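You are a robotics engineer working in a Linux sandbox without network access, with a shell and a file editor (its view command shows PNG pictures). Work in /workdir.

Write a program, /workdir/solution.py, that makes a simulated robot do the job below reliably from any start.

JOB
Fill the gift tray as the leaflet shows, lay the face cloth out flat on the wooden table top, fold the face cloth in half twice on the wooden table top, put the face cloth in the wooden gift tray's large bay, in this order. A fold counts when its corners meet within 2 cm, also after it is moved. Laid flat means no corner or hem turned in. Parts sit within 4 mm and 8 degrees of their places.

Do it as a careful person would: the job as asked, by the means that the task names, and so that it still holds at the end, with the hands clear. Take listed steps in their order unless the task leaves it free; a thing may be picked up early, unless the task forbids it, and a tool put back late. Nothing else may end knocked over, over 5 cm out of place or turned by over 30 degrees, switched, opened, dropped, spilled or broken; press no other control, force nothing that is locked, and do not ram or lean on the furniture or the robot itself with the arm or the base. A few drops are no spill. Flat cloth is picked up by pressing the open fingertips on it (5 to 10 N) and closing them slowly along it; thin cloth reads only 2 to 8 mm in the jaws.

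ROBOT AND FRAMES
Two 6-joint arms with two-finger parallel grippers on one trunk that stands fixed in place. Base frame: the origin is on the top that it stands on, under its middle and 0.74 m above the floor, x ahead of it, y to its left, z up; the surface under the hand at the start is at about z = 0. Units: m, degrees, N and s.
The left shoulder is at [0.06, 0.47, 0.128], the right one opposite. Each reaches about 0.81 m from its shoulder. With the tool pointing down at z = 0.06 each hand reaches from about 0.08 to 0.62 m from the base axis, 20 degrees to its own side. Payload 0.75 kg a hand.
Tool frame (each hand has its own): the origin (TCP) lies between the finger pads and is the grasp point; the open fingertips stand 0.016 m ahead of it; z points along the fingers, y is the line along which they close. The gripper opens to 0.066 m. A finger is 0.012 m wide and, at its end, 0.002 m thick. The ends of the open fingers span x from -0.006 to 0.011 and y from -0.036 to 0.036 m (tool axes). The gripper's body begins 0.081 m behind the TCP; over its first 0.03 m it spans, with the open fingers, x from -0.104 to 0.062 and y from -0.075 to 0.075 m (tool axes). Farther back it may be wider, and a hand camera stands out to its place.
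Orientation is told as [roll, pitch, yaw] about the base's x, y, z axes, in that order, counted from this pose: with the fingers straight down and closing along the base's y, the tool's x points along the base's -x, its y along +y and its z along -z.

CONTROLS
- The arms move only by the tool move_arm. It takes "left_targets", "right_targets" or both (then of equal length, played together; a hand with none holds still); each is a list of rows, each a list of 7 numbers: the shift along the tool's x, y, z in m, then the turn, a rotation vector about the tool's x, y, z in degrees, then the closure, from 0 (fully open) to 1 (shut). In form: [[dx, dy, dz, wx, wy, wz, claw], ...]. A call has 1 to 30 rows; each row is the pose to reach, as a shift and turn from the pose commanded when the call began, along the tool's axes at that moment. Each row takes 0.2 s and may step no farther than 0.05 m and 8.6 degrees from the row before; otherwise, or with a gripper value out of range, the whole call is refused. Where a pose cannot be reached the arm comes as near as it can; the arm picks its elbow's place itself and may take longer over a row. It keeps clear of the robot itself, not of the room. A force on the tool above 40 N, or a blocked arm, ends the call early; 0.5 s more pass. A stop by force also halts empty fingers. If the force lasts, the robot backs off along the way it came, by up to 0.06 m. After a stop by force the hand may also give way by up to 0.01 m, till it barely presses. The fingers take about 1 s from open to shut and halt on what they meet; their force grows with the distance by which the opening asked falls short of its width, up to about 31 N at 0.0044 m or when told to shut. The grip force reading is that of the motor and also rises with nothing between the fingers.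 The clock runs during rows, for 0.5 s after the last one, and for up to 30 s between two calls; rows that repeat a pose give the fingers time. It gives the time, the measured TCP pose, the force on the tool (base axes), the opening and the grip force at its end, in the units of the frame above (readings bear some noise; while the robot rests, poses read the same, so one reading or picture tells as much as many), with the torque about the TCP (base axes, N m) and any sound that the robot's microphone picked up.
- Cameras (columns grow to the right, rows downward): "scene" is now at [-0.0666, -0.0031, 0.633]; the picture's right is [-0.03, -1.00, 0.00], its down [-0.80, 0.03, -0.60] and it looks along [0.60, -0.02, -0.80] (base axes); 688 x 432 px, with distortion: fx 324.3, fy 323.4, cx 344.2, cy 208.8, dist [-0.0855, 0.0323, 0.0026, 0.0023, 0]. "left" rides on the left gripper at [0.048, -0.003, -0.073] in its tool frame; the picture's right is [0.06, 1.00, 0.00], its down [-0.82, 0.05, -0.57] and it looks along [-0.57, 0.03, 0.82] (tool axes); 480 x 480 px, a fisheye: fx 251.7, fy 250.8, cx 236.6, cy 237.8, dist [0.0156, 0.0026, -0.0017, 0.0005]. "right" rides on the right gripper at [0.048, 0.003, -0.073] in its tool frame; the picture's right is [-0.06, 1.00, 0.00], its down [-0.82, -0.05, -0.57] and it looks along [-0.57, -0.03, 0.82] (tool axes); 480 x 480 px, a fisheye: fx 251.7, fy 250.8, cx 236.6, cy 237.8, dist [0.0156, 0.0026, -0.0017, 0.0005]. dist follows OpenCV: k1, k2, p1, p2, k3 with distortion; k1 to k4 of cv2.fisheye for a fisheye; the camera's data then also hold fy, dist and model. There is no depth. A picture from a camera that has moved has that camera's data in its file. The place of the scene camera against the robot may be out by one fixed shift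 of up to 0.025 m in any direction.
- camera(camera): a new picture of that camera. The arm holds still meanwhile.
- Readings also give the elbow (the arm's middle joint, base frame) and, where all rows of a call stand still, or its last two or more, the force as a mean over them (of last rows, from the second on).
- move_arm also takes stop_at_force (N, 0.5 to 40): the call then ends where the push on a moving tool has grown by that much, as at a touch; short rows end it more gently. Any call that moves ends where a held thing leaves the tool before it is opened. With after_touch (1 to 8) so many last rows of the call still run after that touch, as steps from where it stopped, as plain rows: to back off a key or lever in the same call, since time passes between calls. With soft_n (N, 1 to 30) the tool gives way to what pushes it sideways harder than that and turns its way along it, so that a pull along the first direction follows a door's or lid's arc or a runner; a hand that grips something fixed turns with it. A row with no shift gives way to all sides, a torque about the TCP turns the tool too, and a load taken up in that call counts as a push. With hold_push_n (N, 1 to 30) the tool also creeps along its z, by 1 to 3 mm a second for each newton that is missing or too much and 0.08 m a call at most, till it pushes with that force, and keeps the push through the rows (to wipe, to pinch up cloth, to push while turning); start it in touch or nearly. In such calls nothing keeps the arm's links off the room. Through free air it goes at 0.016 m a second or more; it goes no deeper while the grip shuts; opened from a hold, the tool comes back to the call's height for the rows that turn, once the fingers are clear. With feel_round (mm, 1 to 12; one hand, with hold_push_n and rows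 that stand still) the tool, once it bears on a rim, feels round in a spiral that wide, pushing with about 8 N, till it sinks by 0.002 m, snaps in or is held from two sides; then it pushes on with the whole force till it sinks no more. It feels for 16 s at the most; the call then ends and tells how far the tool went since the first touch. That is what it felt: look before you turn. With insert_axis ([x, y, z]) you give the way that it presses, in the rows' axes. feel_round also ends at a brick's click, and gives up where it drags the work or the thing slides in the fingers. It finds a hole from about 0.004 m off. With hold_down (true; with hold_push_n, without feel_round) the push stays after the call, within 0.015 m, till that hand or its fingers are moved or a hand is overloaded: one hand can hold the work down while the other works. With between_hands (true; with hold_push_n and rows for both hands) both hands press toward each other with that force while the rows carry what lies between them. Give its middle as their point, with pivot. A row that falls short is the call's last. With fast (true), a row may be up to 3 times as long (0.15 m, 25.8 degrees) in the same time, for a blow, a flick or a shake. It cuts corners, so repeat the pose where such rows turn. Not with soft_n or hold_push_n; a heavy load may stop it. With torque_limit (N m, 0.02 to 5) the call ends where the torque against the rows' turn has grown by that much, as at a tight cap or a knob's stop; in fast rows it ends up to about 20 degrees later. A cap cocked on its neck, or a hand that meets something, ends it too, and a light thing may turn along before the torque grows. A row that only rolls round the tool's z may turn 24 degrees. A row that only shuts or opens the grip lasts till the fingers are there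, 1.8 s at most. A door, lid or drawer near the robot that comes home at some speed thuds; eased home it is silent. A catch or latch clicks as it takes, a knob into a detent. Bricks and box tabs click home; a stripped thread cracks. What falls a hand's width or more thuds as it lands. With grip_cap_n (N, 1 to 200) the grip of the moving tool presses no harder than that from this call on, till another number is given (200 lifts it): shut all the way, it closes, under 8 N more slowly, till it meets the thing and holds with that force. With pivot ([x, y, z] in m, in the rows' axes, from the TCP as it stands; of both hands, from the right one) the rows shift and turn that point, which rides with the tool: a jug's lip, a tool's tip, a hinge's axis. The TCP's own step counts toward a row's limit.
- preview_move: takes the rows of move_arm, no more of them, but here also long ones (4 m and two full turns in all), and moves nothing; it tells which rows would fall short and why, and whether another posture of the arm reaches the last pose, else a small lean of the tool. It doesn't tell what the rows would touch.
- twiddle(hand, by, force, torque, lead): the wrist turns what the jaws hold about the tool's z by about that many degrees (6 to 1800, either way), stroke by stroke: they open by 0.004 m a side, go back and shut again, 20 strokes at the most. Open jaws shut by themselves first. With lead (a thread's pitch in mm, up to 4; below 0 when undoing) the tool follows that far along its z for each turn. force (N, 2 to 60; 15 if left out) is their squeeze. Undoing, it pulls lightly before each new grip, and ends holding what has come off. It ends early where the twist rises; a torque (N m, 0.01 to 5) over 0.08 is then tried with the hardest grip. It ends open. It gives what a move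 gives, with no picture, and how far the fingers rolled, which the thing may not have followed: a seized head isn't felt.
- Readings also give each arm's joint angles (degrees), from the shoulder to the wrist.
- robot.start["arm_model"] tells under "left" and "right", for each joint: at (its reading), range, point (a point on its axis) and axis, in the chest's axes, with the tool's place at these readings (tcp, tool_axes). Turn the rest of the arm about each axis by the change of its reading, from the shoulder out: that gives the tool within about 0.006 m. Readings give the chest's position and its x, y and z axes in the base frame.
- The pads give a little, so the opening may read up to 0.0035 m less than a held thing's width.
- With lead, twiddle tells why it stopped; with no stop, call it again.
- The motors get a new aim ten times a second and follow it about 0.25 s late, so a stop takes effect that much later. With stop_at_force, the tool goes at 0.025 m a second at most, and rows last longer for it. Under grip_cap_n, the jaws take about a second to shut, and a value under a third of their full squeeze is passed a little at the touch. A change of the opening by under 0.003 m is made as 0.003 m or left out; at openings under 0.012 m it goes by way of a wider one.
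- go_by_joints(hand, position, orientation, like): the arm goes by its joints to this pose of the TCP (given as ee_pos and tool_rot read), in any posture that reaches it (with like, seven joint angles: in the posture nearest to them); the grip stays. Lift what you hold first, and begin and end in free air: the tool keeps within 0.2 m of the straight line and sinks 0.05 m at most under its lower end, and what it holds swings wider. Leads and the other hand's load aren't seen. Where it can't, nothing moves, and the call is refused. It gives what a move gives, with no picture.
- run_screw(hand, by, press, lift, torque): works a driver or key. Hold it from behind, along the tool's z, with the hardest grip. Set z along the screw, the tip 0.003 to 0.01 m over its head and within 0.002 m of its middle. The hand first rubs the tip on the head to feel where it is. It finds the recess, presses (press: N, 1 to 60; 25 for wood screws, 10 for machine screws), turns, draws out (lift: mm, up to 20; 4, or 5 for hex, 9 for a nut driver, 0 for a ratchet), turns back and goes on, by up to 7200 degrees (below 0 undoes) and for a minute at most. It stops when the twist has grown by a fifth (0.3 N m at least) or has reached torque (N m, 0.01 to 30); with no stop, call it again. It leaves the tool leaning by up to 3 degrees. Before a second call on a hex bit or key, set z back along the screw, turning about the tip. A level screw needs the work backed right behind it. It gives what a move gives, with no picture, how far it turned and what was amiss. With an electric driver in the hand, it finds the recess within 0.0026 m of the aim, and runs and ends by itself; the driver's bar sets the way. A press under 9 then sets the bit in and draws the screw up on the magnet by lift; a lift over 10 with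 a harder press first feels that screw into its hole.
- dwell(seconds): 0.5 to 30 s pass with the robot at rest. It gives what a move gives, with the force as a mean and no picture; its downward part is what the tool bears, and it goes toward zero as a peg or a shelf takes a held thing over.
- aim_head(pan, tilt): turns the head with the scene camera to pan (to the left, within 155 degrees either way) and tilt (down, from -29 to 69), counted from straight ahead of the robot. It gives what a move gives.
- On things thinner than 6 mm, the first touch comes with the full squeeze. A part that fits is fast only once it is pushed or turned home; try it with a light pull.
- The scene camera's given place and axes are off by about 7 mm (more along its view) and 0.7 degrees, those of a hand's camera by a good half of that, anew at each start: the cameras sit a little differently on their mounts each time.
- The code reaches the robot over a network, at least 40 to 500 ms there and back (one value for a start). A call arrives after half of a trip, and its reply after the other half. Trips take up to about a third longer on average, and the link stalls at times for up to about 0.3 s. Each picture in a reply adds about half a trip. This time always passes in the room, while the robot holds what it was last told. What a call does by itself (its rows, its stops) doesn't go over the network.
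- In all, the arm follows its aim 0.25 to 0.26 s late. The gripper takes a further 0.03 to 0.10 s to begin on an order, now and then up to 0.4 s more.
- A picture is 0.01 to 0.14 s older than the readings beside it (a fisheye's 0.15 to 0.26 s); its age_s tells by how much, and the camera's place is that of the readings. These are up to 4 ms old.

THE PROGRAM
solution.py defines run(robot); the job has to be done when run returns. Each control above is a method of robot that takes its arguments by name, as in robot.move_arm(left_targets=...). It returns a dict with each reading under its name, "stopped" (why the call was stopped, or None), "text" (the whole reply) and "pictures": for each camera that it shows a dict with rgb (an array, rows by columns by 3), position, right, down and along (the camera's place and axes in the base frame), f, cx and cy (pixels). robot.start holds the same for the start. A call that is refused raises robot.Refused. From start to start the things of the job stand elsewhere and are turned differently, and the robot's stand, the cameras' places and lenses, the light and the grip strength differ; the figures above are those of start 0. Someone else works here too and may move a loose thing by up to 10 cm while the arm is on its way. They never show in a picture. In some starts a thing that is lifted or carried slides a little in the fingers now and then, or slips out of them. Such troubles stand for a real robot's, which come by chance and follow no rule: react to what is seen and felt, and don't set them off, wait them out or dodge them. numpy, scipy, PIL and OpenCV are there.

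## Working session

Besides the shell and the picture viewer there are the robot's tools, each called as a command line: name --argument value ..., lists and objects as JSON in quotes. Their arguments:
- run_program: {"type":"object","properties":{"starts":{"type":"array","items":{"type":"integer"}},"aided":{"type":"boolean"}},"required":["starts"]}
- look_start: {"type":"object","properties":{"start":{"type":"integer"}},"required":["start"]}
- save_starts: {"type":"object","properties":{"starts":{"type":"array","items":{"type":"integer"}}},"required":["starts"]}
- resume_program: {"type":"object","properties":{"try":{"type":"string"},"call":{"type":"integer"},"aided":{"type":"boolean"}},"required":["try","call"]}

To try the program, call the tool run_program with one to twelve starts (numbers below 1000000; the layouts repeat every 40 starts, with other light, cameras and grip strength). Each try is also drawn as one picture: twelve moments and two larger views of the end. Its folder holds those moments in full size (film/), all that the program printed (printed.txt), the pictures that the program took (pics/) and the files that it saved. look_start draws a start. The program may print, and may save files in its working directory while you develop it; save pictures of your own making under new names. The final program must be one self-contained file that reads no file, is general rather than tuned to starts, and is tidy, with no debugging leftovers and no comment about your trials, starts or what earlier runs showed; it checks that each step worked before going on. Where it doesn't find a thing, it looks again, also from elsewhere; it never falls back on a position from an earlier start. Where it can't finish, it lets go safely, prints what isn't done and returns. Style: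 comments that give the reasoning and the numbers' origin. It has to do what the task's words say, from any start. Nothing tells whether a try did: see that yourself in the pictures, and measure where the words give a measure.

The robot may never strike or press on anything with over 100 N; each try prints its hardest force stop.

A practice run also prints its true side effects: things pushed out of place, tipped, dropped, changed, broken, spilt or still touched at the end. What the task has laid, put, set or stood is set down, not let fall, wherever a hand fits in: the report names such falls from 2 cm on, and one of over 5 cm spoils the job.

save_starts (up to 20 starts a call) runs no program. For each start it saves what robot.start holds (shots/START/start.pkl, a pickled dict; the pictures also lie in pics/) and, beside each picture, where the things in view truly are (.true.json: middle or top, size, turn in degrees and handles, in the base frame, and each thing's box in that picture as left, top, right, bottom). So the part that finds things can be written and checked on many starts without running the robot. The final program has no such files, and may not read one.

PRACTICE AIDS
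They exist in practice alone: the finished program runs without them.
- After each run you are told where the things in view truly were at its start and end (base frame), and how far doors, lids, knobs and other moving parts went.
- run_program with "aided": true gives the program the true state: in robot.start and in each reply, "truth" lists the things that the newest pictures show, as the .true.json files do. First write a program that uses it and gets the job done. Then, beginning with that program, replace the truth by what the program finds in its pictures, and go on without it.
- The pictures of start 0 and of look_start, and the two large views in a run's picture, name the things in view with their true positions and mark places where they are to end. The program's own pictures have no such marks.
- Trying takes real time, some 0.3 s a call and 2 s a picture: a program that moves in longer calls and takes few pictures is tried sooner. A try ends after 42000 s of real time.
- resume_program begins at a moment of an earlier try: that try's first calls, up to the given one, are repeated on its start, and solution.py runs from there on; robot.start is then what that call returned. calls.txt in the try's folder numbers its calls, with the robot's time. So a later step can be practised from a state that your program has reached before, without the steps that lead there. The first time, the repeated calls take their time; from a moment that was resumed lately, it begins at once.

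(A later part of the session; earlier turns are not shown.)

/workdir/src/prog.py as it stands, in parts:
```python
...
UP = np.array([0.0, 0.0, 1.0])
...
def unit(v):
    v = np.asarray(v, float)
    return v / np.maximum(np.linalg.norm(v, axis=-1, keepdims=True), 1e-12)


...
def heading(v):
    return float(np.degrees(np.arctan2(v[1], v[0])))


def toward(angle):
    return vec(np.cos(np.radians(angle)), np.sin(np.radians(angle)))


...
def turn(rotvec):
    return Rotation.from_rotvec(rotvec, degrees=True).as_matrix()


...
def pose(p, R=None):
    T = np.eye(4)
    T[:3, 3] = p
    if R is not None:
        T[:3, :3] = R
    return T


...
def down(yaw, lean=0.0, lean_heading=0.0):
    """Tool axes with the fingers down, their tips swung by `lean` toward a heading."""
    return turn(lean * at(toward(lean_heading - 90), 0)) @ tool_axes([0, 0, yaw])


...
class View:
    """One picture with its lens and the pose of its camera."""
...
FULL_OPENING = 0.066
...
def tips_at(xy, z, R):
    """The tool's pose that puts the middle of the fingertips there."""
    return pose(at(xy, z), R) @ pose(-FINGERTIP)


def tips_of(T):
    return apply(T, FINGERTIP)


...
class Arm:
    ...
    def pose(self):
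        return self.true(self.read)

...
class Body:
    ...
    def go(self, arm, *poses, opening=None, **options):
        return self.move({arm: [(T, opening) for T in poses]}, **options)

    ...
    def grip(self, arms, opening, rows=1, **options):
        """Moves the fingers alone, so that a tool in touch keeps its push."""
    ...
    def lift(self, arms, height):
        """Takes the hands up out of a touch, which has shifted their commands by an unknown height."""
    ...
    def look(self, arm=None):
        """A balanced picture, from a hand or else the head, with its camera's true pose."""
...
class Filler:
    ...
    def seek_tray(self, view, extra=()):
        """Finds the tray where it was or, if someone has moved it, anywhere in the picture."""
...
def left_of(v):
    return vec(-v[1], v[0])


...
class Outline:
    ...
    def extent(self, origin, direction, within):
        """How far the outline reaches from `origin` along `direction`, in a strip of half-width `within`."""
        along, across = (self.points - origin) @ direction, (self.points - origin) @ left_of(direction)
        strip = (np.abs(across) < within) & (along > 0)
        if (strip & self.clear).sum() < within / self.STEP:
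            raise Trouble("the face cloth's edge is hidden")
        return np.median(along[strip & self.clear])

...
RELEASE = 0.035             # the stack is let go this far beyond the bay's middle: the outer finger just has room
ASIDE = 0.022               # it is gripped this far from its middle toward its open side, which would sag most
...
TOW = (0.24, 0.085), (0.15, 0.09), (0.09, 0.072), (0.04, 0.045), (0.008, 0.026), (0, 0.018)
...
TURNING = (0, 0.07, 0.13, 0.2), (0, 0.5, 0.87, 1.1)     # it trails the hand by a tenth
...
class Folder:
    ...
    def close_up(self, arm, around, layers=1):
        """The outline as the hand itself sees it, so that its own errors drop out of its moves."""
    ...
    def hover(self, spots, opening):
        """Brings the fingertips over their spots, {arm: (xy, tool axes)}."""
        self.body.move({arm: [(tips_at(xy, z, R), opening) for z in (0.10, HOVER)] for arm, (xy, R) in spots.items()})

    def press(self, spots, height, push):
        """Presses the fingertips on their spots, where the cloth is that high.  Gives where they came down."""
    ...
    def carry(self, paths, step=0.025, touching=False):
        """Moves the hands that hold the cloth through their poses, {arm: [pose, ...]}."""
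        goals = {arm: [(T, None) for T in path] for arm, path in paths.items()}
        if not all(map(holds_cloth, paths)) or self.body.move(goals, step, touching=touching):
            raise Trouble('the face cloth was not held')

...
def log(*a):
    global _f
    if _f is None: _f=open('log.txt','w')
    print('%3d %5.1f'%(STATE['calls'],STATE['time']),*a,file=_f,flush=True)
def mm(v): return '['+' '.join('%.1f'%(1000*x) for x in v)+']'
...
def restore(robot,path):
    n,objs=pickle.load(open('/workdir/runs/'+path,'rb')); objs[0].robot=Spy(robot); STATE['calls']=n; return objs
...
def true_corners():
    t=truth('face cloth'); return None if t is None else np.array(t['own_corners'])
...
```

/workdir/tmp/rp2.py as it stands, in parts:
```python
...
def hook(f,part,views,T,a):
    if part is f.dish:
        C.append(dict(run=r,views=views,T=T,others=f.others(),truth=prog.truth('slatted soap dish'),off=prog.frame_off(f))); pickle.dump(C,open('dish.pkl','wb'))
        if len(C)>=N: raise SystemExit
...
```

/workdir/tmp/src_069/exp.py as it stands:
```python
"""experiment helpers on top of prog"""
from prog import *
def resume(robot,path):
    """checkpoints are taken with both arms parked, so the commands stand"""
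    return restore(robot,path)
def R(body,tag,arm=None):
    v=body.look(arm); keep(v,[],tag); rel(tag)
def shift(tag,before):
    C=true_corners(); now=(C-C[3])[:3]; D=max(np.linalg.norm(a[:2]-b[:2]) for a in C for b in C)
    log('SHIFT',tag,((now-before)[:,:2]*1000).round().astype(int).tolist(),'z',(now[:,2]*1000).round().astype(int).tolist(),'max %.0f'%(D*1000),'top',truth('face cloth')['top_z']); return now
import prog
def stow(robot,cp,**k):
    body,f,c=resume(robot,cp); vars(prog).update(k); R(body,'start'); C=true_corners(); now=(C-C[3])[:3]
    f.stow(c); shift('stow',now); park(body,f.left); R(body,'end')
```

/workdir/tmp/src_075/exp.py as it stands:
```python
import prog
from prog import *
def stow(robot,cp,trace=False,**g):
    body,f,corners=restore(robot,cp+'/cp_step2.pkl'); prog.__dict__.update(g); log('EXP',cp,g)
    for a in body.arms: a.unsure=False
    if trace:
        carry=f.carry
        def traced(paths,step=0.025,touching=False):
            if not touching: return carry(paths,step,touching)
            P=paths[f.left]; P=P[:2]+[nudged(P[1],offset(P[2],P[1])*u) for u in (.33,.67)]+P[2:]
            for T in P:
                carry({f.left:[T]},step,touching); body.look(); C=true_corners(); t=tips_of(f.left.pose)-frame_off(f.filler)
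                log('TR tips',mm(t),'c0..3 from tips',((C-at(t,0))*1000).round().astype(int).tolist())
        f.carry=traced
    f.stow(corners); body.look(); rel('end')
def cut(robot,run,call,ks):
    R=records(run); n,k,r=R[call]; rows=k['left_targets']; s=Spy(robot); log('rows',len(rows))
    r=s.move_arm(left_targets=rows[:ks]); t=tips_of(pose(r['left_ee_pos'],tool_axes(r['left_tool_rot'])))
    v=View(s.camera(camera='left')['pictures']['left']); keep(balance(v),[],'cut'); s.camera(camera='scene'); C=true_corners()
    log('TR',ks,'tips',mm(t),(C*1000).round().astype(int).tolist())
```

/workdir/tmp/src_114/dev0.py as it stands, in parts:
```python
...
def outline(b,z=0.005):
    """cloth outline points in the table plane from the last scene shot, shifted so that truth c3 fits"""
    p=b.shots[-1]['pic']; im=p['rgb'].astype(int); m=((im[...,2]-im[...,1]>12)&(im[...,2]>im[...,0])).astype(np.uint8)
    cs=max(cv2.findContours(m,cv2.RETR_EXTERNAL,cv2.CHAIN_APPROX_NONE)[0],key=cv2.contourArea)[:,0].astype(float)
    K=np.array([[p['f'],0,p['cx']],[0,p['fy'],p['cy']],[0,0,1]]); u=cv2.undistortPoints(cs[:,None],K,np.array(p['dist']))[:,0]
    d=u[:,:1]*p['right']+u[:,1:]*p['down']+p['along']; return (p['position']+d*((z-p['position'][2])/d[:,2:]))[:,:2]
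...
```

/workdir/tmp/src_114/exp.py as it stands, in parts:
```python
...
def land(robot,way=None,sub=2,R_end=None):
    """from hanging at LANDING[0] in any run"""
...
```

```bash
cd /workdir; cat >> src/exp.py <<'E'

def tw(robot,cp,roll=14,inset=0.026,height=0.009,push=7,force=14,ease=None,rows=5,pics=False,lift=0.012,aside=None,hook=None):
    body,f,corners=restore(robot,cp+'/cp_step2.pkl'); arm=body.left; ims=[]; aside=ASIDE if aside is None else aside
    for a in body.arms: a.unsure=False
    out=[]
    def see(tag,look=True):
        if look: body.look()
        C=true_corners(); M=turn(UP*heading(arm.pose[:2,1])) if out else np.eye(3)
        out.append((C-C[3])[:3]@M*1000)
        log('TR %-7s'%tag,'tips',mm(tips_of(arm.pose)),'c3',mm(C[3]),out[-1][:,:2].round().astype(int).tolist(),'w %.1f'%(1000*arm.width),'roll %.1f'%np.degrees(np.arcsin(arm.pose[2,1])))
        if pics and look and len(out)>1: ims.append(np.clip(View(body.robot.camera(camera='left')['pictures']['left']).rgb,0,255).astype(np.uint8)[:380,50:430,::-1])
    rolled=lambda facing:down(facing-90,roll,facing+180)
    def towing(xy,z):
        share=np.interp(np.linalg.norm(xy-start),*TURNING)
        return tips_at(xy,z,rolled(heading(ahead)+share*(heading(onward)-heading(ahead))))
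    see('start',False)
    f.filler.seek_tray(f.outline.view)
    ahead=unit(corners[2]+corners[3]-corners[0]-corners[1]); middle=corners.mean(0)+aside*left_of(ahead)
    f.hover({arm:(middle+0.05*ahead,down(heading(ahead)-90))},FULL_OPENING)
    start=middle+(f.close_up(arm,middle+0.075*ahead,4).extent(middle,ahead,0.04)-inset)*ahead
    f.press({arm:(start,rolled(heading(ahead)))},height,push); see('landed',pics)
    if hook: hook(body,arm,see)
    else:
        stopped=body.grip([arm],0,rows,hold_push_n=push,grip_cap_n=force)
        if stopped or arm.width>0.023: log('TR regrip',stopped); body.grip([arm],0,2,hold_push_n=push,grip_cap_n=force+4)
        see('pinched',pics)
        if ease: body.grip([arm],0,ease[1],hold_push_n=ease[0]); see('eased',pics)
        body.lift([arm],lift)
    see('lifted')
    bay,onward=f.bay(); end=bay+RELEASE*onward+(aside-0.007)*left_of(onward)
    way=[(start+gone*toward(heading(ahead)+60),z) for gone,z in ((0.02,0.035),(0.07,0.06))]+[(end-short*onward,z) for short,z in TOW]
    f.carry({arm:[towing(*s) for s in way]},0.016,touching=True); see('towed',pics)
    body.go(arm,towing(end+0.008*onward,0.02),opening=FULL_OPENING,rows=6,touching=True); body.go(arm,pose(UP*0.06)@arm.aim,step=0.012)
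    body.look(); C=true_corners(); E=(C-C[3])[:3]@turn(UP*90)*1000
    log('TR shift',(E-out[0])[:,:2].round().astype(int).tolist(),'max %.0f'%(1000*max(np.linalg.norm((a-b)[:2]) for a in C for b in C)))
    if ims: cv2.imwrite('land.png',np.hstack(ims))
E
cat > tmp/tr.sh <<'E'
for d in $(ls -d /workdir/runs/* | tail -$1); do echo "$(basename $d) $(grep EXP $d/log.txt | cut -d' ' -f6- )"; grep -E 'TR |GAVE' $d/log.txt | grep -E "${2:-.}" | cut -d' ' -f4-; done
E
python3 build.py dev tmp/main_q.py
cat > tmp/queue.txt <<'E'
tw(robot,'121_start194')
tw(robot,'121_start194',pics=True)
tw(robot,'121_start194',ease=(1,6))
tw(robot,'121_start194',roll=19)
E
```

```text
(no output)
```

resume_program --try "121_start194" --call 206 --aided true

```text
start 194: the program ran to its end; ended at 293 s after 18 calls; force stops 0; side effects: none; picture: runs/122_start194/film.png
truly, at the start (base frame, m): wooden gift tray middle [0.316, 0.44, 0.018], turned -90.0 degrees; slatted soap dish middle [0.486, 0.535, 0.024], turned -90.0 degrees; blossom bath soap middle [0.486, 0.445, 0.021], turned -90.0 degrees; hand balm tin middle [0.486, 0.36, 0.025], turned -90.0 degrees; face cloth middle [0.389, -0.367, 0.007], its own corners [[0.374, -0.417, 0.008], [0.534, -0.518, 0.024], [0.305, -0.337, 0.008], [0.279, -0.199, 0.003]], 62% lying open; wooden table top top [0.346, 0.12, 0.0], turned -90.0 degrees; wooden gift tray's large bay top [0.316, 0.487, 0.006], turned -90.0 degrees; gift board middle [0.486, 0.45, 0.004], turned -90.0 degrees; bath gift leaflet middle [0.636, 0.55, 0.133], turned -90.0 degrees
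truly, at the end (base frame, m): wooden gift tray middle [0.315, 0.44, 0.018], turned -90.0 degrees; slatted soap dish middle [0.35, 0.341, 0.022], turned -90.0 degrees; blossom bath soap middle [0.35, 0.34, 0.045], turned -90.0 degrees; hand balm tin middle [0.258, 0.34, 0.023], turned -89.0 degrees; face cloth middle [0.318, 0.491, 0.019], its own corners [[0.247, 0.432, 0.03], [0.236, 0.432, 0.021], [0.233, 0.428, 0.016], [0.251, 0.418, 0.009]], 27% lying open; wooden table top top [0.346, 0.12, 0.0], turned -90.0 degrees; wooden gift tray's large bay top [0.315, 0.487, 0.006], turned -90.0 degrees; gift board middle [0.486, 0.45, 0.004], turned -90.0 degrees; microwave door middle [0.346, -0.804, 0.311], turned to 0.0 degrees (shut 0.0, open 100.0); bath gift leaflet middle [0.636, 0.55, 0.133], turned -90.0 degrees
truly, parts that move: microwave door turns from 0 (shut) to 100 (open) degrees: 0 at the start, 0 to 0 on the way, 0 at the end; top left sink unit drawer slides from 0 (shut) to 475 (open) mm: 0 at the start, 0 to 0 on the way, 0 at the end
```

resume_program --try "121_start194" --call 206 --aided true

```text
start 194: the program ran to its end; ended at 293 s after 24 calls; force stops 0; side effects: none; picture: runs/123_start194/film.png
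truly, at the start (base frame, m): wooden gift tray middle [0.316, 0.44, 0.018], turned -90.0 degrees; slatted soap dish middle [0.486, 0.535, 0.024], turned -90.0 degrees; blossom bath soap middle [0.486, 0.445, 0.021], turned -90.0 degrees; hand balm tin middle [0.486, 0.36, 0.025], turned -90.0 degrees; face cloth middle [0.389, -0.367, 0.007], its own corners [[0.374, -0.417, 0.008], [0.534, -0.518, 0.024], [0.305, -0.337, 0.008], [0.279, -0.199, 0.003]], 62% lying open; wooden table top top [0.346, 0.12, 0.0], turned -90.0 degrees; wooden gift tray's large bay top [0.316, 0.487, 0.006], turned -90.0 degrees; gift board middle [0.486, 0.45, 0.004], turned -90.0 degrees; bath gift leaflet middle [0.636, 0.55, 0.133], turned -90.0 degrees
truly, at the end (base frame, m): wooden gift tray middle [0.315, 0.44, 0.018], turned -90.0 degrees; slatted soap dish middle [0.35, 0.341, 0.022], turned -90.0 degrees; blossom bath soap middle [0.35, 0.34, 0.045], turned -90.0 degrees; hand balm tin middle [0.258, 0.34, 0.023], turned -89.0 degrees; face cloth middle [0.316, 0.488, 0.021], its own corners [[0.248, 0.424, 0.029], [0.237, 0.425, 0.021], [0.235, 0.424, 0.016], [0.253, 0.413, 0.009]], 25% lying open; wooden table top top [0.346, 0.12, 0.0], turned -90.0 degrees; wooden gift tray's large bay top [0.315, 0.487, 0.006], turned -90.0 degrees; gift board middle [0.486, 0.45, 0.004], turned -90.0 degrees; microwave door middle [0.346, -0.804, 0.311], turned to 0.0 degrees (shut 0.0, open 100.0); bath gift leaflet middle [0.636, 0.55, 0.133], turned -90.0 degrees
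truly, parts that move: microwave door turns from 0 (shut) to 100 (open) degrees: 0 at the start, 0 to 0 on the way, 0 at the end
```

resume_program --try "121_start194" --call 206 --aided true

```text
start 194: the program ran to its end; ended at 296 s after 18 calls; force stops 0; side effects: none; picture: runs/124_start194/film.png
truly, at the start (base frame, m): wooden gift tray middle [0.316, 0.44, 0.018], turned -90.0 degrees; slatted soap dish middle [0.486, 0.535, 0.024], turned -90.0 degrees; blossom bath soap middle [0.486, 0.445, 0.021], turned -90.0 degrees; hand balm tin middle [0.486, 0.36, 0.025], turned -90.0 degrees; face cloth middle [0.389, -0.367, 0.007], its own corners [[0.374, -0.417, 0.008], [0.534, -0.518, 0.024], [0.305, -0.337, 0.008], [0.279, -0.199, 0.003]], 62% lying open; wooden table top top [0.346, 0.12, 0.0], turned -90.0 degrees; wooden gift tray's large bay top [0.316, 0.487, 0.006], turned -90.0 degrees; gift board middle [0.486, 0.45, 0.004], turned -90.0 degrees; bath gift leaflet middle [0.636, 0.55, 0.133], turned -90.0 degrees
truly, at the end (base frame, m): wooden gift tray middle [0.315, 0.44, 0.018], turned -90.0 degrees; slatted soap dish middle [0.35, 0.341, 0.022], turned -90.0 degrees; blossom bath soap middle [0.35, 0.34, 0.045], turned -90.0 degrees; hand balm tin middle [0.258, 0.34, 0.023], turned -89.0 degrees; face cloth middle [0.312, 0.484, 0.019], its own corners [[0.234, 0.44, 0.03], [0.228, 0.438, 0.022], [0.225, 0.433, 0.017], [0.235, 0.411, 0.009]], 27% lying open; wooden table top top [0.346, 0.12, 0.0], turned -90.0 degrees; wooden gift tray's large bay top [0.315, 0.487, 0.006], turned -90.0 degrees; gift board middle [0.486, 0.45, 0.004], turned -90.0 degrees; microwave door middle [0.346,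 -0.804, 0.311], turned to 0.0 degrees (shut 0.0, open 100.0); bath gift leaflet middle [0.636, 0.55, 0.133], turned -90.0 degrees
truly, parts that move: microwave door turns from 0 (shut) to 100 (open) degrees: 0 at the start, 0 to 0 on the way, 0 at the end
```

resume_program --try "121_start194" --call 206 --aided true

```text
start 194: the program ran to its end; ended at 293 s after 18 calls; force stops 0; side effects: none; picture: runs/125_start194/film.png
truly, at the start (base frame, m): wooden gift tray middle [0.316, 0.44, 0.018], turned -90.0 degrees; slatted soap dish middle [0.486, 0.535, 0.024], turned -90.0 degrees; blossom bath soap middle [0.486, 0.445, 0.021], turned -90.0 degrees; hand balm tin middle [0.486, 0.36, 0.025], turned -90.0 degrees; face cloth middle [0.389, -0.367, 0.007], its own corners [[0.374, -0.417, 0.008], [0.534, -0.518, 0.024], [0.305, -0.337, 0.008], [0.279, -0.199, 0.003]], 62% lying open; wooden table top top [0.346, 0.12, 0.0], turned -90.0 degrees; wooden gift tray's large bay top [0.316, 0.487, 0.006], turned -90.0 degrees; gift board middle [0.486, 0.45, 0.004], turned -90.0 degrees; bath gift leaflet middle [0.636, 0.55, 0.133], turned -90.0 degrees
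truly, at the end (base frame, m): wooden gift tray middle [0.315, 0.44, 0.018], turned -90.0 degrees; slatted soap dish middle [0.35, 0.341, 0.022], turned -90.0 degrees; blossom bath soap middle [0.35, 0.34, 0.045], turned -90.0 degrees; hand balm tin middle [0.258, 0.34, 0.023], turned -89.0 degrees; face cloth middle [0.314, 0.489, 0.019], its own corners [[0.24, 0.43, 0.033], [0.228, 0.431, 0.021], [0.227, 0.431, 0.015], [0.24, 0.429, 0.009]], 27% lying open; wooden table top top [0.346, 0.12, 0.0], turned -90.0 degrees; wooden gift tray's large bay top [0.315, 0.487, 0.006], turned -90.0 degrees; gift board middle [0.486, 0.45, 0.004], turned -90.0 degrees; microwave door middle [0.346, -0.804, 0.311], turned to 0.0 degrees (shut 0.0, open 100.0); bath gift leaflet middle [0.636, 0.55, 0.133], turned -90.0 degrees
truly, parts that move: microwave door turns from 0 (shut) to 100 (open) degrees: 0 at the start, 0 to 0 on the way, 0 at the end
```

```bash
cd /workdir; sh tmp/tr.sh 4
```

```text
122_start194 0.0 EXP tw(robot,'121_start194')
start   tips [307.8 599.4 224.9] c3 [165.0 69.0 3.0] [[2, 3], [-2, 11], [-4, 11]] w 46.2 roll -0.0
landed  tips [283.6 22.4 10.1] c3 [165.0 69.0 3.0] [[3, 3], [0, 11], [-3, 11]] w 65.4 roll -13.2
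pinched tips [275.8 18.9 8.9] c3 [182.0 72.0 3.0] [[2, 3], [-1, 11], [-4, 11]] w 22.4 roll -13.9
lifted  tips [276.5 19.7 21.2] c3 [182.0 71.0 3.0] [[2, 3], [-1, 11], [-4, 11]] w 16.7 roll -13.8
towed   tips [305.7 517.7 23.6] c3 [251.0 419.0 9.0] [[14, 1], [16, 13], [13, 16]] w 11.5 roll -14.0
shift [[12, 1], [16, 4], [14, 7]] max 21
123_start194 0.0 EXP tw(robot,'121_start194',pics=True)
start   tips [307.8 599.4 224.9] c3 [165.0 69.0 3.0] [[2, 3], [-2, 11], [-4, 11]] w 46.2 roll -0.0
landed  tips [284.2 23.1 10.1] c3 [166.0 69.0 3.0] [[2, 3], [-1, 11], [-4, 11]] w 65.4 roll -13.1
pinched tips [276.6 19.7 9.6] c3 [182.0 72.0 3.0] [[3, 3], [-1, 11], [-4, 11]] w 20.0 roll -13.8
lifted  tips [277.0 20.0 21.8] c3 [183.0 71.0 3.0] [[2, 3], [-2, 10], [-4, 10]] w 15.5 roll -13.7
towed   tips [305.9 516.8 23.8] c3 [255.0 417.0 9.0] [[13, 3], [14, 13], [13, 16]] w 10.9 roll -13.9
shift [[9, 2], [14, 5], [15, 7]] max 21
124_start194 0.0 EXP tw(robot,'121_start194',ease=(1,6))
start   tips [307.8 599.4 224.9] c3 [165.0 69.0 3.0] [[2, 3], [-2, 11], [-4, 11]] w 46.2 roll -0.0
landed  tips [283.4 24.0 10.2] c3 [166.0 69.0 3.0] [[2, 3], [-1, 11], [-3, 11]] w 65.5 roll -13.2
pinched tips [275.0 20.4 9.1] c3 [182.0 71.0 3.0] [[3, 4], [-1, 11], [-4, 11]] w 21.1 roll -14.1
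eased   tips [276.0 21.2 10.7] c3 [182.0 71.0 3.0] [[3, 4], [-1, 11], [-4, 11]] w 18.9 roll -14.2
lifted  tips [276.2 22.6 22.9] c3 [183.0 71.0 3.0] [[2, 4], [-2, 11], [-4, 11]] w 16.2 roll -14.0
towed   tips [304.2 516.5 22.5] c3 [236.0 412.0 9.0] [[27, -4], [27, 3], [22, 7]] w 11.3 roll -13.8
shift [[27, -2], [29, -4], [26, -1]] max 29
125_start194 0.0 EXP tw(robot,'121_start194',roll=19)
start   tips [307.8 599.4 224.9] c3 [165.0 69.0 3.0] [[2, 3], [-2, 11], [-4, 11]] w 46.2 roll -0.0
landed  tips [283.5 24.1 13.1] c3 [165.0 69.0 3.0] [[2, 3], [-1, 11], [-3, 11]] w 65.1 roll -18.9
pinched tips [278.4 21.9 8.9] c3 [181.0 73.0 3.0] [[3, 3], [-1, 11], [-4, 11]] w 17.2 roll -19.4
lifted  tips [277.5 22.7 23.2] c3 [184.0 72.0 3.0] [[2, 4], [-2, 11], [-4, 11]] w 12.7 roll -19.6
towed   tips [304.5 517.2 23.9] c3 [241.0 430.0 9.0] [[2, -1], [4, 12], [4, 13]] w 12.5 roll -19.1
shift [[-1, -3], [4, 1], [6, 2]] max 13
```

```bash
cd /workdir
cat > tmp/queue.txt <<'E'
tw(robot,'121_start194',roll=19,inset=.020)
tw(robot,'121_start194',roll=19,inset=.031)
tw(robot,'121_start194',roll=24,inset=.024,height=.012,pics=True)
tw(robot,'121_start194',roll=14,inset=.020)
tw(robot,'121_start194',roll=19,height=.013,pics=True)
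tw(robot,'121_start194',roll=24,inset=.029,height=.012)
E
```

```text
(no output)
```

resume_program --try "121_start194" --call 206 --aided true

```text
start 194: the program ran to its end; ended at 293 s after 18 calls; force stops 0; side effects: none; picture: runs/126_start194/film.png
truly, at the start (base frame, m): wooden gift tray middle [0.316, 0.44, 0.018], turned -90.0 degrees; slatted soap dish middle [0.486, 0.535, 0.024], turned -90.0 degrees; blossom bath soap middle [0.486, 0.445, 0.021], turned -90.0 degrees; hand balm tin middle [0.486, 0.36, 0.025], turned -90.0 degrees; face cloth middle [0.389, -0.367, 0.007], its own corners [[0.374, -0.417, 0.008], [0.534, -0.518, 0.024], [0.305, -0.337, 0.008], [0.279, -0.199, 0.003]], 62% lying open; wooden table top top [0.346, 0.12, 0.0], turned -90.0 degrees; wooden gift tray's large bay top [0.316, 0.487, 0.006], turned -90.0 degrees; gift board middle [0.486, 0.45, 0.004], turned -90.0 degrees; bath gift leaflet middle [0.636, 0.55, 0.133], turned -90.0 degrees
truly, at the end (base frame, m): wooden gift tray middle [0.315, 0.44, 0.018], turned -90.0 degrees; slatted soap dish middle [0.35, 0.341, 0.022], turned -90.0 degrees; blossom bath soap middle [0.35, 0.34, 0.045], turned -90.0 degrees; hand balm tin middle [0.258, 0.34, 0.023], turned -89.0 degrees; face cloth middle [0.314, 0.48, 0.019], its own corners [[0.243, 0.423, 0.03], [0.233, 0.419, 0.022], [0.23, 0.412, 0.016], [0.242, 0.412, 0.009]], 27% lying open; wooden table top top [0.346, 0.12, 0.0], turned -90.0 degrees; wooden gift tray's large bay top [0.315, 0.487, 0.006], turned -90.0 degrees; gift board middle [0.486, 0.45, 0.004], turned -90.0 degrees; microwave door middle [0.346, -0.804, 0.311], turned to 0.0 degrees (shut 0.0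, open 100.0); bath gift leaflet middle [0.636, 0.55, 0.133], turned -90.0 degrees
truly, parts that move: microwave door turns from 0 (shut) to 100 (open) degrees: 0 at the start, 0 to 0 on the way, 0 at the end
```

resume_program --try "121_start194" --call 206 --aided true

```text
start 194: the program ran to its end; ended at 294 s after 18 calls; force stops 0; side effects: none; picture: runs/127_start194/film.png
truly, at the start (base frame, m): wooden gift tray middle [0.316, 0.44, 0.018], turned -90.0 degrees; slatted soap dish middle [0.486, 0.535, 0.024], turned -90.0 degrees; blossom bath soap middle [0.486, 0.445, 0.021], turned -90.0 degrees; hand balm tin middle [0.486, 0.36, 0.025], turned -90.0 degrees; face cloth middle [0.389, -0.367, 0.007], its own corners [[0.374, -0.417, 0.008], [0.534, -0.518, 0.024], [0.305, -0.337, 0.008], [0.279, -0.199, 0.003]], 62% lying open; wooden table top top [0.346, 0.12, 0.0], turned -90.0 degrees; wooden gift tray's large bay top [0.316, 0.487, 0.006], turned -90.0 degrees; gift board middle [0.486, 0.45, 0.004], turned -90.0 degrees; bath gift leaflet middle [0.636, 0.55, 0.133], turned -90.0 degrees
truly, at the end (base frame, m): wooden gift tray middle [0.315, 0.44, 0.018], turned -90.0 degrees; slatted soap dish middle [0.35, 0.341, 0.022], turned -90.0 degrees; blossom bath soap middle [0.35, 0.34, 0.045], turned -90.0 degrees; hand balm tin middle [0.258, 0.34, 0.023], turned -89.0 degrees; face cloth middle [0.314, 0.483, 0.02], its own corners [[0.25, 0.423, 0.033], [0.239, 0.421, 0.022], [0.233, 0.416, 0.017], [0.244, 0.411, 0.009]], 26% lying open; wooden table top top [0.346, 0.12, 0.0], turned -90.0 degrees; wooden gift tray's large bay top [0.315, 0.487, 0.006], turned -90.0 degrees; gift board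 middle [0.486, 0.45, 0.004], turned -90.0 degrees; microwave door middle [0.346, -0.804, 0.311], turned to 0.0 degrees (shut 0.0, open 100.0); bath gift leaflet middle [0.636, 0.55, 0.133], turned -90.0 degrees
truly, parts that move: microwave door turns from 0 (shut) to 100 (open) degrees: 0 at the start, 0 to 0 on the way, 0 at the end
```

resume_program --try "121_start194" --call 206 --aided true

```text
start 194: the program ran to its end; ended at 294 s after 25 calls; force stops 0; side effects: none; picture: runs/128_start194/film.png
truly, at the start (base frame, m): wooden gift tray middle [0.316, 0.44, 0.018], turned -90.0 degrees; slatted soap dish middle [0.486, 0.535, 0.024], turned -90.0 degrees; blossom bath soap middle [0.486, 0.445, 0.021], turned -90.0 degrees; hand balm tin middle [0.486, 0.36, 0.025], turned -90.0 degrees; face cloth middle [0.389, -0.367, 0.007], its own corners [[0.374, -0.417, 0.008], [0.534, -0.518, 0.024], [0.305, -0.337, 0.008], [0.279, -0.199, 0.003]], 62% lying open; wooden table top top [0.346, 0.12, 0.0], turned -90.0 degrees; wooden gift tray's large bay top [0.316, 0.487, 0.006], turned -90.0 degrees; gift board middle [0.486, 0.45, 0.004], turned -90.0 degrees; bath gift leaflet middle [0.636, 0.55, 0.133], turned -90.0 degrees
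truly, at the end (base frame, m): wooden gift tray middle [0.315, 0.442, 0.018], turned -90.0 degrees; slatted soap dish middle [0.35, 0.343, 0.022], turned -90.0 degrees; blossom bath soap middle [0.35, 0.342, 0.045], turned -90.0 degrees; hand balm tin middle [0.258, 0.343, 0.023], turned -89.0 degrees; face cloth middle [0.314, 0.482, 0.019], its own corners [[0.242, 0.429, 0.031], [0.231, 0.423, 0.022], [0.23, 0.413, 0.017], [0.242, 0.411, 0.009]], 27% lying open; wooden table top top [0.346, 0.12, 0.0], turned -90.0 degrees; wooden gift tray's large bay top [0.316, 0.489, 0.006], turned -90.0 degrees; gift board middle [0.486, 0.45, 0.004], turned -90.0 degrees; microwave door middle [0.346, -0.804, 0.311], turned to 0.0 degrees (shut 0.0, open 100.0); bath gift leaflet middle [0.636, 0.55, 0.133], turned -90.0 degrees
truly, parts that move: microwave door turns from 0 (shut) to 100 (open) degrees: 0 at the start, 0 to 0 on the way, 0 at the end
```

resume_program --try "121_start194" --call 206 --aided true

```text
start 194: the program ran to its end; ended at 294 s after 18 calls; force stops 0; side effects: none; picture: runs/129_start194/film.png
truly, at the start (base frame, m): wooden gift tray middle [0.316, 0.44, 0.018], turned -90.0 degrees; slatted soap dish middle [0.486, 0.535, 0.024], turned -90.0 degrees; blossom bath soap middle [0.486, 0.445, 0.021], turned -90.0 degrees; hand balm tin middle [0.486, 0.36, 0.025], turned -90.0 degrees; face cloth middle [0.389, -0.367, 0.007], its own corners [[0.374, -0.417, 0.008], [0.534, -0.518, 0.024], [0.305, -0.337, 0.008], [0.279, -0.199, 0.003]], 62% lying open; wooden table top top [0.346, 0.12, 0.0], turned -90.0 degrees; wooden gift tray's large bay top [0.316, 0.487, 0.006], turned -90.0 degrees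; gift board middle [0.486, 0.45, 0.004], turned -90.0 degrees; bath gift leaflet middle [0.636, 0.55, 0.133], turned -90.0 degrees
truly, at the end (base frame, m): wooden gift tray middle [0.315, 0.44, 0.018], turned -90.0 degrees; slatted soap dish middle [0.35, 0.341, 0.022], turned -90.0 degrees; blossom bath soap middle [0.35, 0.34, 0.045], turned -90.0 degrees; hand balm tin middle [0.258, 0.34, 0.023], turned -89.0 degrees; face cloth middle [0.314, 0.487, 0.019], its own corners [[0.241, 0.431, 0.034], [0.229, 0.433, 0.021], [0.224, 0.431, 0.016], [0.238, 0.429, 0.009]], 27% lying open; wooden table top top [0.346, 0.12, 0.0], turned -90.0 degrees; wooden gift tray's large bay top [0.315, 0.487, 0.006], turned -90.0 degrees; gift board middle [0.486, 0.45, 0.004], turned -90.0 degrees; microwave door middle [0.346, -0.804, 0.311], turned to 0.0 degrees (shut 0.0, open 100.0); bath gift leaflet middle [0.636, 0.55, 0.133], turned -90.0 degrees
truly, parts that move: microwave door turns from 0 (shut) to 100 (open) degrees: 0 at the start, 0 to 0 on the way, 0 at the end
```

resume_program --try "121_start194" --call 206 --aided true

```text
start 194: the program ran to its end; ended at 295 s after 25 calls; force stops 0; side effects: none; picture: runs/130_start194/film.png
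truly, at the start (base frame, m): wooden gift tray middle [0.316, 0.44, 0.018], turned -90.0 degrees; slatted soap dish middle [0.486, 0.535, 0.024], turned -90.0 degrees; blossom bath soap middle [0.486, 0.445, 0.021], turned -90.0 degrees; hand balm tin middle [0.486, 0.36, 0.025], turned -90.0 degrees; face cloth middle [0.389, -0.367, 0.007], its own corners [[0.374, -0.417, 0.008], [0.534, -0.518, 0.024], [0.305, -0.337, 0.008], [0.279, -0.199, 0.003]], 62% lying open; wooden table top top [0.346, 0.12, 0.0], turned -90.0 degrees; wooden gift tray's large bay top [0.316, 0.487, 0.006], turned -90.0 degrees; gift board middle [0.486, 0.45, 0.004], turned -90.0 degrees; bath gift leaflet middle [0.636, 0.55, 0.133], turned -90.0 degrees
truly, at the end (base frame, m): wooden gift tray middle [0.315, 0.44, 0.018], turned -90.0 degrees; slatted soap dish middle [0.35, 0.341, 0.022], turned -90.0 degrees; blossom bath soap middle [0.35, 0.34, 0.045], turned -90.0 degrees; hand balm tin middle [0.258, 0.34, 0.023], turned -89.0 degrees; face cloth middle [0.314, 0.489, 0.019], its own corners [[0.239, 0.432, 0.033], [0.227, 0.433, 0.021], [0.226, 0.434, 0.015], [0.24, 0.429, 0.009]], 27% lying open; wooden table top top [0.346, 0.12, 0.0], turned -90.0 degrees; wooden gift tray's large bay top [0.315, 0.487, 0.006], turned -90.0 degrees; gift board middle [0.486, 0.45, 0.004], turned -90.0 degrees; microwave door middle [0.346, -0.804, 0.311], turned to 0.0 degrees (shut 0.0, open 100.0); bath gift leaflet middle [0.636, 0.55, 0.133], turned -90.0 degrees
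truly, parts that move: microwave door turns from 0 (shut) to 100 (open) degrees: 0 at the start, 0 to 0 on the way, 0 at the end
```

resume_program --try "121_start194" --call 206 --aided true

```text
start 194: the program ran to its end; ended at 295 s after 18 calls; force stops 0; side effects: none; picture: runs/131_start194/film.png
truly, at the start (base frame, m): wooden gift tray middle [0.316, 0.44, 0.018], turned -90.0 degrees; slatted soap dish middle [0.486, 0.535, 0.024], turned -90.0 degrees; blossom bath soap middle [0.486, 0.445, 0.021], turned -90.0 degrees; hand balm tin middle [0.486, 0.36, 0.025], turned -90.0 degrees; face cloth middle [0.389, -0.367, 0.007], its own corners [[0.374, -0.417, 0.008], [0.534, -0.518, 0.024], [0.305, -0.337, 0.008], [0.279, -0.199, 0.003]], 62% lying open; wooden table top top [0.346, 0.12, 0.0], turned -90.0 degrees; wooden gift tray's large bay top [0.316, 0.487, 0.006], turned -90.0 degrees; gift board middle [0.486, 0.45, 0.004], turned -90.0 degrees; bath gift leaflet middle [0.636, 0.55, 0.133], turned -90.0 degrees
truly, at the end (base frame, m): wooden gift tray middle [0.316, 0.443, 0.018], turned -90.0 degrees; slatted soap dish middle [0.35, 0.344, 0.022], turned -90.0 degrees; blossom bath soap middle [0.35, 0.343, 0.045], turned -90.0 degrees; hand balm tin middle [0.258, 0.343, 0.023], turned -89.0 degrees; face cloth middle [0.315, 0.492, 0.018], its own corners [[0.245, 0.43, 0.032], [0.234, 0.431, 0.022], [0.231, 0.429, 0.016], [0.242, 0.426, 0.009]], 27% lying open; wooden table top top [0.346, 0.12, 0.0], turned -90.0 degrees; wooden gift tray's large bay top [0.316, 0.49, 0.006], turned -90.0 degrees; gift board middle [0.486, 0.45, 0.004], turned -90.0 degrees; microwave door middle [0.346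, -0.804, 0.311], turned to 0.0 degrees (shut 0.0, open 100.0); bath gift leaflet middle [0.636, 0.55, 0.133], turned -90.0 degrees
truly, parts that move: microwave door turns from 0 (shut) to 100 (open) degrees: 0 at the start, 0 to 0 on the way, 0 at the end
```

```bash
cd /workdir; sh tmp/tr.sh 6 'landed|pinched|lifted|towed|shift|GAVE|regrip' | cut -c1-130; python3 - <<'E'
import cv2,numpy as np,glob
cv2.imwrite('/workdir/tmp/m.png',np.vstack([cv2.imread(f) for f in sorted(glob.glob('/workdir/runs/1[23]*_start194/land.png'))]))
E
```

```text
126_start194 0.0 EXP tw(robot,'121_start194',roll=19,inset=.020)
landed  tips [290.2 23.5 12.9] c3 [165.0 69.0 3.0] [[2, 3], [-2, 11], [-4, 11]] w 65.1 roll -18.4
pinched tips [286.1 21.1 9.3] c3 [182.0 73.0 3.0] [[4, 3], [-1, 11], [-4, 11]] w 16.9 roll -18.8
lifted  tips [287.3 22.1 21.9] c3 [182.0 72.0 3.0] [[7, 4], [-1, 11], [-4, 11]] w 11.3 roll -18.4
towed   tips [305.4 517.8 23.6] c3 [243.0 412.0 9.0] [[13, -3], [9, 8], [3, 12]] w 9.5 roll -18.9
shift [[9, -4], [9, -2], [4, 1]] max 17
127_start194 0.0 EXP tw(robot,'121_start194',roll=19,inset=.031)
landed  tips [277.5 22.3 15.0] c3 [165.0 69.0 3.0] [[2, 3], [-1, 11], [-4, 11]] w 65.4 roll -18.6
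pinched tips [275.2 20.9 9.5] c3 [178.0 70.0 3.0] [[3, 3], [-1, 11], [-4, 11]] w 16.1 roll -19.1
lifted  tips [273.9 21.8 19.1] c3 [178.0 70.0 3.0] [[2, 3], [-2, 10], [-4, 10]] w 13.9 roll -19.4
towed   tips [303.9 516.3 21.2] c3 [245.0 411.0 9.0] [[12, -8], [12, 4], [7, 11]] w 12.9 roll -19.0
shift [[10, -9], [12, -6], [9, 0]] max 18
128_start194 0.0 EXP tw(robot,'121_start194',roll=24,inset=.024,height=.012,pics=True)
landed  tips [284.8 22.9 16.1] c3 [165.0 69.0 3.0] [[2, 3], [-1, 11], [-3, 11]] w 65.0 roll -23.3
pinched tips [278.5 19.4 8.9] c3 [173.0 69.0 3.0] [[5, 4], [-1, 12], [-4, 11]] w 15.7 roll -23.8
lifted  tips [280.0 19.2 23.2] c3 [174.0 69.0 3.0] [[7, 4], [-1, 11], [-4, 10]] w 10.4 roll -23.4
towed   tips [305.5 518.2 23.8] c3 [242.0 409.0 9.0] [[18, -3], [13, 9], [3, 11]] w 9.7 roll -23.1
shift [[16, -3], [14, 0], [6, 1]] max 20
129_start194 0.0 EXP tw(robot,'121_start194',roll=14,inset=.020)
landed  tips [289.2 23.3 10.3] c3 [165.0 69.0 3.0] [[2, 3], [0, 11], [-3, 11]] w 65.2 roll -13.7
pinched tips [279.8 19.5 9.3] c3 [183.0 73.0 3.0] [[2, 3], [-1, 11], [-4, 11]] w 18.2 roll -14.6
lifted  tips [279.5 19.9 23.3] c3 [187.0 73.0 3.0] [[1, 3], [-1, 11], [-3, 11]] w 12.0 roll -14.6
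towed   tips [306.1 517.8 24.4] c3 [238.0 430.0 9.0] [[2, -4], [6, 8], [5, 13]] w 11.3 roll -14.1
shift [[0, -6], [6, -2], [6, 3]] max 17
130_start194 0.0 EXP tw(robot,'121_start194',roll=19,height=.013,pics=True)
landed  tips [282.7 25.3 12.9] c3 [165.0 69.0 3.0] [[2, 3], [-1, 11], [-3, 11]] w 65.2 roll -18.6
pinched tips [278.9 22.7 8.7] c3 [183.0 74.0 3.0] [[3, 3], [0, 12], [-2, 12]] w 17.4 roll -19.0
lifted  tips [279.0 24.2 22.9] c3 [187.0 74.0 3.0] [[2, 4], [-2, 12], [-4, 11]] w 12.7 roll -19.0
towed   tips [303.4 517.0 23.0] c3 [241.0 430.0 9.0] [[3, 0], [6, 12], [6, 13]] w 12.2 roll -18.9
shift [[1, -2], [6, 2], [9, 3]] max 15
131_start194 0.0 EXP tw(robot,'121_start194',roll=24,inset=.029,height=.012)
landed  tips [280.1 23.3 16.2] c3 [166.0 69.0 3.0] [[1, 3], [-2, 11], [-5, 11]] w 65.2 roll -23.6
pinched tips [271.9 20.9 8.5] c3 [172.0 69.0 3.0] [[2, 3], [-1, 11], [-4, 11]] w 16.7 roll -24.3
lifted  tips [272.7 21.2 22.4] c3 [177.0 69.0 3.0] [[2, 4], [-1, 11], [-4, 10]] w 13.0 roll -24.0
towed   tips [303.7 518.0 22.5] c3 [242.0 423.0 9.0] [[4, -5], [6, 6], [4, 11]] w 13.0 roll -23.7
shift [[2, -6], [7, -3], [7, 0]] max 14
```

View /workdir/tmp/m.png

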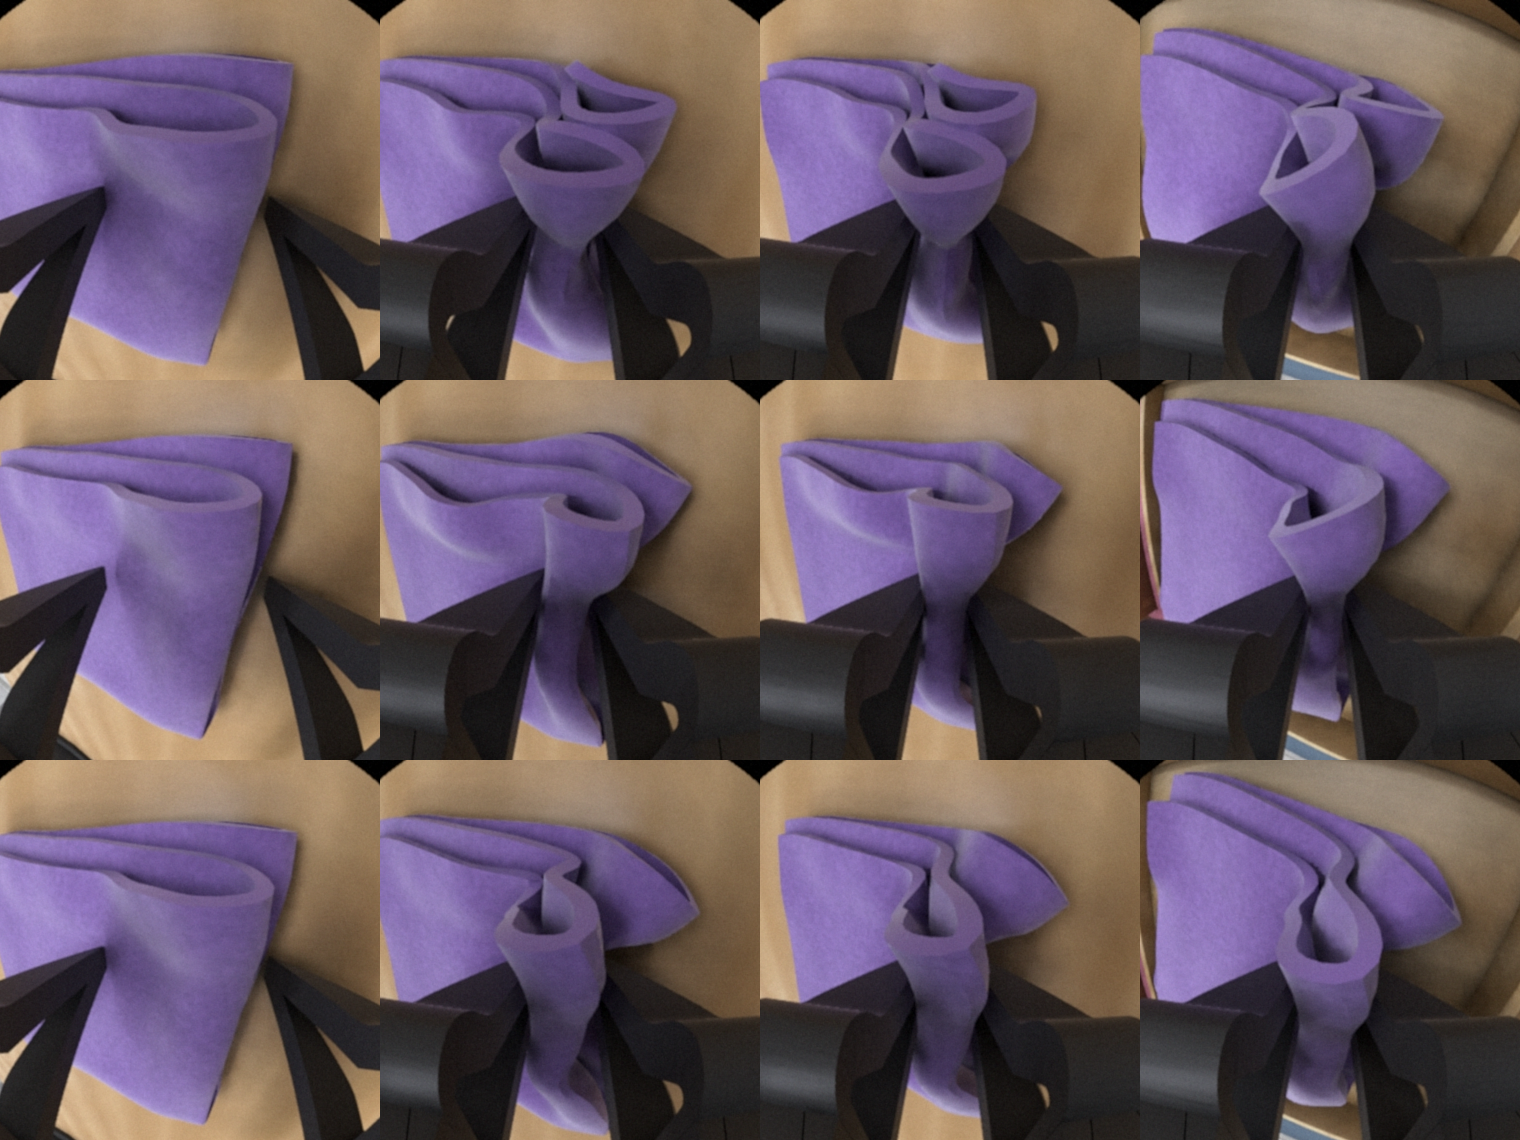

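```bash
cd /workdir
cat > tmp/queue.txt <<'E'
tw(robot,'121_start194',roll=17,inset=.022,height=.011)
tw(robot,'121_start194',roll=17,inset=.025,height=.011)
tw(robot,'121_start194',roll=17,inset=.028,height=.011)
tw(robot,'121_start187',pics=True)
tw(robot,'121_start187',roll=17,inset=.025,height=.011,pics=True)
tw(robot,'121_start187',roll=14,inset=.022,pics=True)
E
```

```text
(no output)
```

resume_program --try "121_start194" --call 206 --aided true

```text
start 194: the program ran to its end; ended at 293 s after 17 calls; force stops 0; side effects: none; picture: runs/132_start194/film.png
truly, at the start (base frame, m): wooden gift tray middle [0.316, 0.44, 0.018], turned -90.0 degrees; slatted soap dish middle [0.486, 0.535, 0.024], turned -90.0 degrees; blossom bath soap middle [0.486, 0.445, 0.021], turned -90.0 degrees; hand balm tin middle [0.486, 0.36, 0.025], turned -90.0 degrees; face cloth middle [0.389, -0.367, 0.007], its own corners [[0.374, -0.417, 0.008], [0.534, -0.518, 0.024], [0.305, -0.337, 0.008], [0.279, -0.199, 0.003]], 62% lying open; wooden table top top [0.346, 0.12, 0.0], turned -90.0 degrees; wooden gift tray's large bay top [0.316, 0.487, 0.006], turned -90.0 degrees; gift board middle [0.486, 0.45, 0.004], turned -90.0 degrees; bath gift leaflet middle [0.636, 0.55, 0.133], turned -90.0 degrees
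truly, at the end (base frame, m): wooden gift tray middle [0.315, 0.44, 0.018], turned -90.0 degrees; slatted soap dish middle [0.35, 0.341, 0.022], turned -90.0 degrees; blossom bath soap middle [0.35, 0.34, 0.045], turned -90.0 degrees; hand balm tin middle [0.258, 0.34, 0.023], turned -89.0 degrees; face cloth middle [0.314, 0.489, 0.019], its own corners [[0.238, 0.432, 0.033], [0.226, 0.434, 0.021], [0.225, 0.433, 0.015], [0.239, 0.431, 0.009]], 27% lying open; wooden table top top [0.346, 0.12, 0.0], turned -90.0 degrees; wooden gift tray's large bay top [0.315, 0.487, 0.006], turned -90.0 degrees; gift board middle [0.486, 0.45, 0.004], turned -90.0 degrees; microwave door middle [0.346, -0.804, 0.311], turned to 0.0 degrees (shut 0.0, open 100.0); bath gift leaflet middle [0.636, 0.55, 0.133], turned -90.0 degrees
truly, parts that move: microwave door turns from 0 (shut) to 100 (open) degrees: 0 at the start, 0 to 0 on the way, 0 at the end
```

resume_program --try "121_start194" --call 206 --aided true

```text
start 194: the program ran to its end; ended at 291 s after 15 calls; force stops 0; side effects: none; picture: runs/133_start194/film.png
truly, at the start (base frame, m): wooden gift tray middle [0.316, 0.44, 0.018], turned -90.0 degrees; slatted soap dish middle [0.486, 0.535, 0.024], turned -90.0 degrees; blossom bath soap middle [0.486, 0.445, 0.021], turned -90.0 degrees; hand balm tin middle [0.486, 0.36, 0.025], turned -90.0 degrees; face cloth middle [0.389, -0.367, 0.007], its own corners [[0.374, -0.417, 0.008], [0.534, -0.518, 0.024], [0.305, -0.337, 0.008], [0.279, -0.199, 0.003]], 62% lying open; wooden table top top [0.346, 0.12, 0.0], turned -90.0 degrees; wooden gift tray's large bay top [0.316, 0.487, 0.006], turned -90.0 degrees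; gift board middle [0.486, 0.45, 0.004], turned -90.0 degrees; bath gift leaflet middle [0.636, 0.55, 0.133], turned -90.0 degrees
truly, at the end (base frame, m): wooden gift tray middle [0.315, 0.442, 0.018], turned -90.0 degrees; slatted soap dish middle [0.35, 0.342, 0.022], turned -90.0 degrees; blossom bath soap middle [0.35, 0.341, 0.045], turned -90.0 degrees; hand balm tin middle [0.258, 0.342, 0.023], turned -89.0 degrees; face cloth middle [0.316, 0.484, 0.019], its own corners [[0.241, 0.427, 0.032], [0.23, 0.426, 0.021], [0.229, 0.424, 0.016], [0.242, 0.423, 0.009]], 27% lying open; wooden table top top [0.346, 0.12, 0.0], turned -90.0 degrees; wooden gift tray's large bay top [0.316, 0.489, 0.006], turned -90.0 degrees; gift board middle [0.486, 0.45, 0.004], turned -90.0 degrees; microwave door middle [0.346, -0.804, 0.311], turned to 0.0 degrees (shut 0.0, open 100.0); bath gift leaflet middle [0.636, 0.55, 0.133], turned -90.0 degrees
truly, parts that move: microwave door turns from 0 (shut) to 100 (open) degrees: 0 at the start, 0 to 0 on the way, 0 at the end
```

resume_program --try "121_start194" --call 206 --aided true

```text
start 194: the program ran to its end; ended at 291 s after 15 calls; force stops 0; side effects: none; picture: runs/134_start194/film.png
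truly, at the start (base frame, m): wooden gift tray middle [0.316, 0.44, 0.018], turned -90.0 degrees; slatted soap dish middle [0.486, 0.535, 0.024], turned -90.0 degrees; blossom bath soap middle [0.486, 0.445, 0.021], turned -90.0 degrees; hand balm tin middle [0.486, 0.36, 0.025], turned -90.0 degrees; face cloth middle [0.389, -0.367, 0.007], its own corners [[0.374, -0.417, 0.008], [0.534, -0.518, 0.024], [0.305, -0.337, 0.008], [0.279, -0.199, 0.003]], 62% lying open; wooden table top top [0.346, 0.12, 0.0], turned -90.0 degrees; wooden gift tray's large bay top [0.316, 0.487, 0.006], turned -90.0 degrees; gift board middle [0.486, 0.45, 0.004], turned -90.0 degrees; bath gift leaflet middle [0.636, 0.55, 0.133], turned -90.0 degrees
truly, at the end (base frame, m): wooden gift tray middle [0.315, 0.441, 0.018], turned -90.0 degrees; slatted soap dish middle [0.35, 0.342, 0.022], turned -90.0 degrees; blossom bath soap middle [0.349, 0.341, 0.045], turned -90.0 degrees; hand balm tin middle [0.258, 0.342, 0.023], turned -89.0 degrees; face cloth middle [0.317, 0.486, 0.02], its own corners [[0.243, 0.427, 0.03], [0.234, 0.427, 0.022], [0.232, 0.426, 0.016], [0.244, 0.423, 0.009]], 26% lying open; wooden table top top [0.346, 0.12, 0.0], turned -90.0 degrees; wooden gift tray's large bay top [0.315, 0.488, 0.006], turned -90.0 degrees; gift board middle [0.486, 0.45, 0.004], turned -90.0 degrees; microwave door middle [0.346, -0.804, 0.311], turned to 0.0 degrees (shut 0.0, open 100.0); bath gift leaflet middle [0.636, 0.55, 0.133], turned -90.0 degrees
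truly, parts that move: microwave door turns from 0 (shut) to 100 (open) degrees: 0 at the start, 0 to 0 on the way, 0 at the end
```

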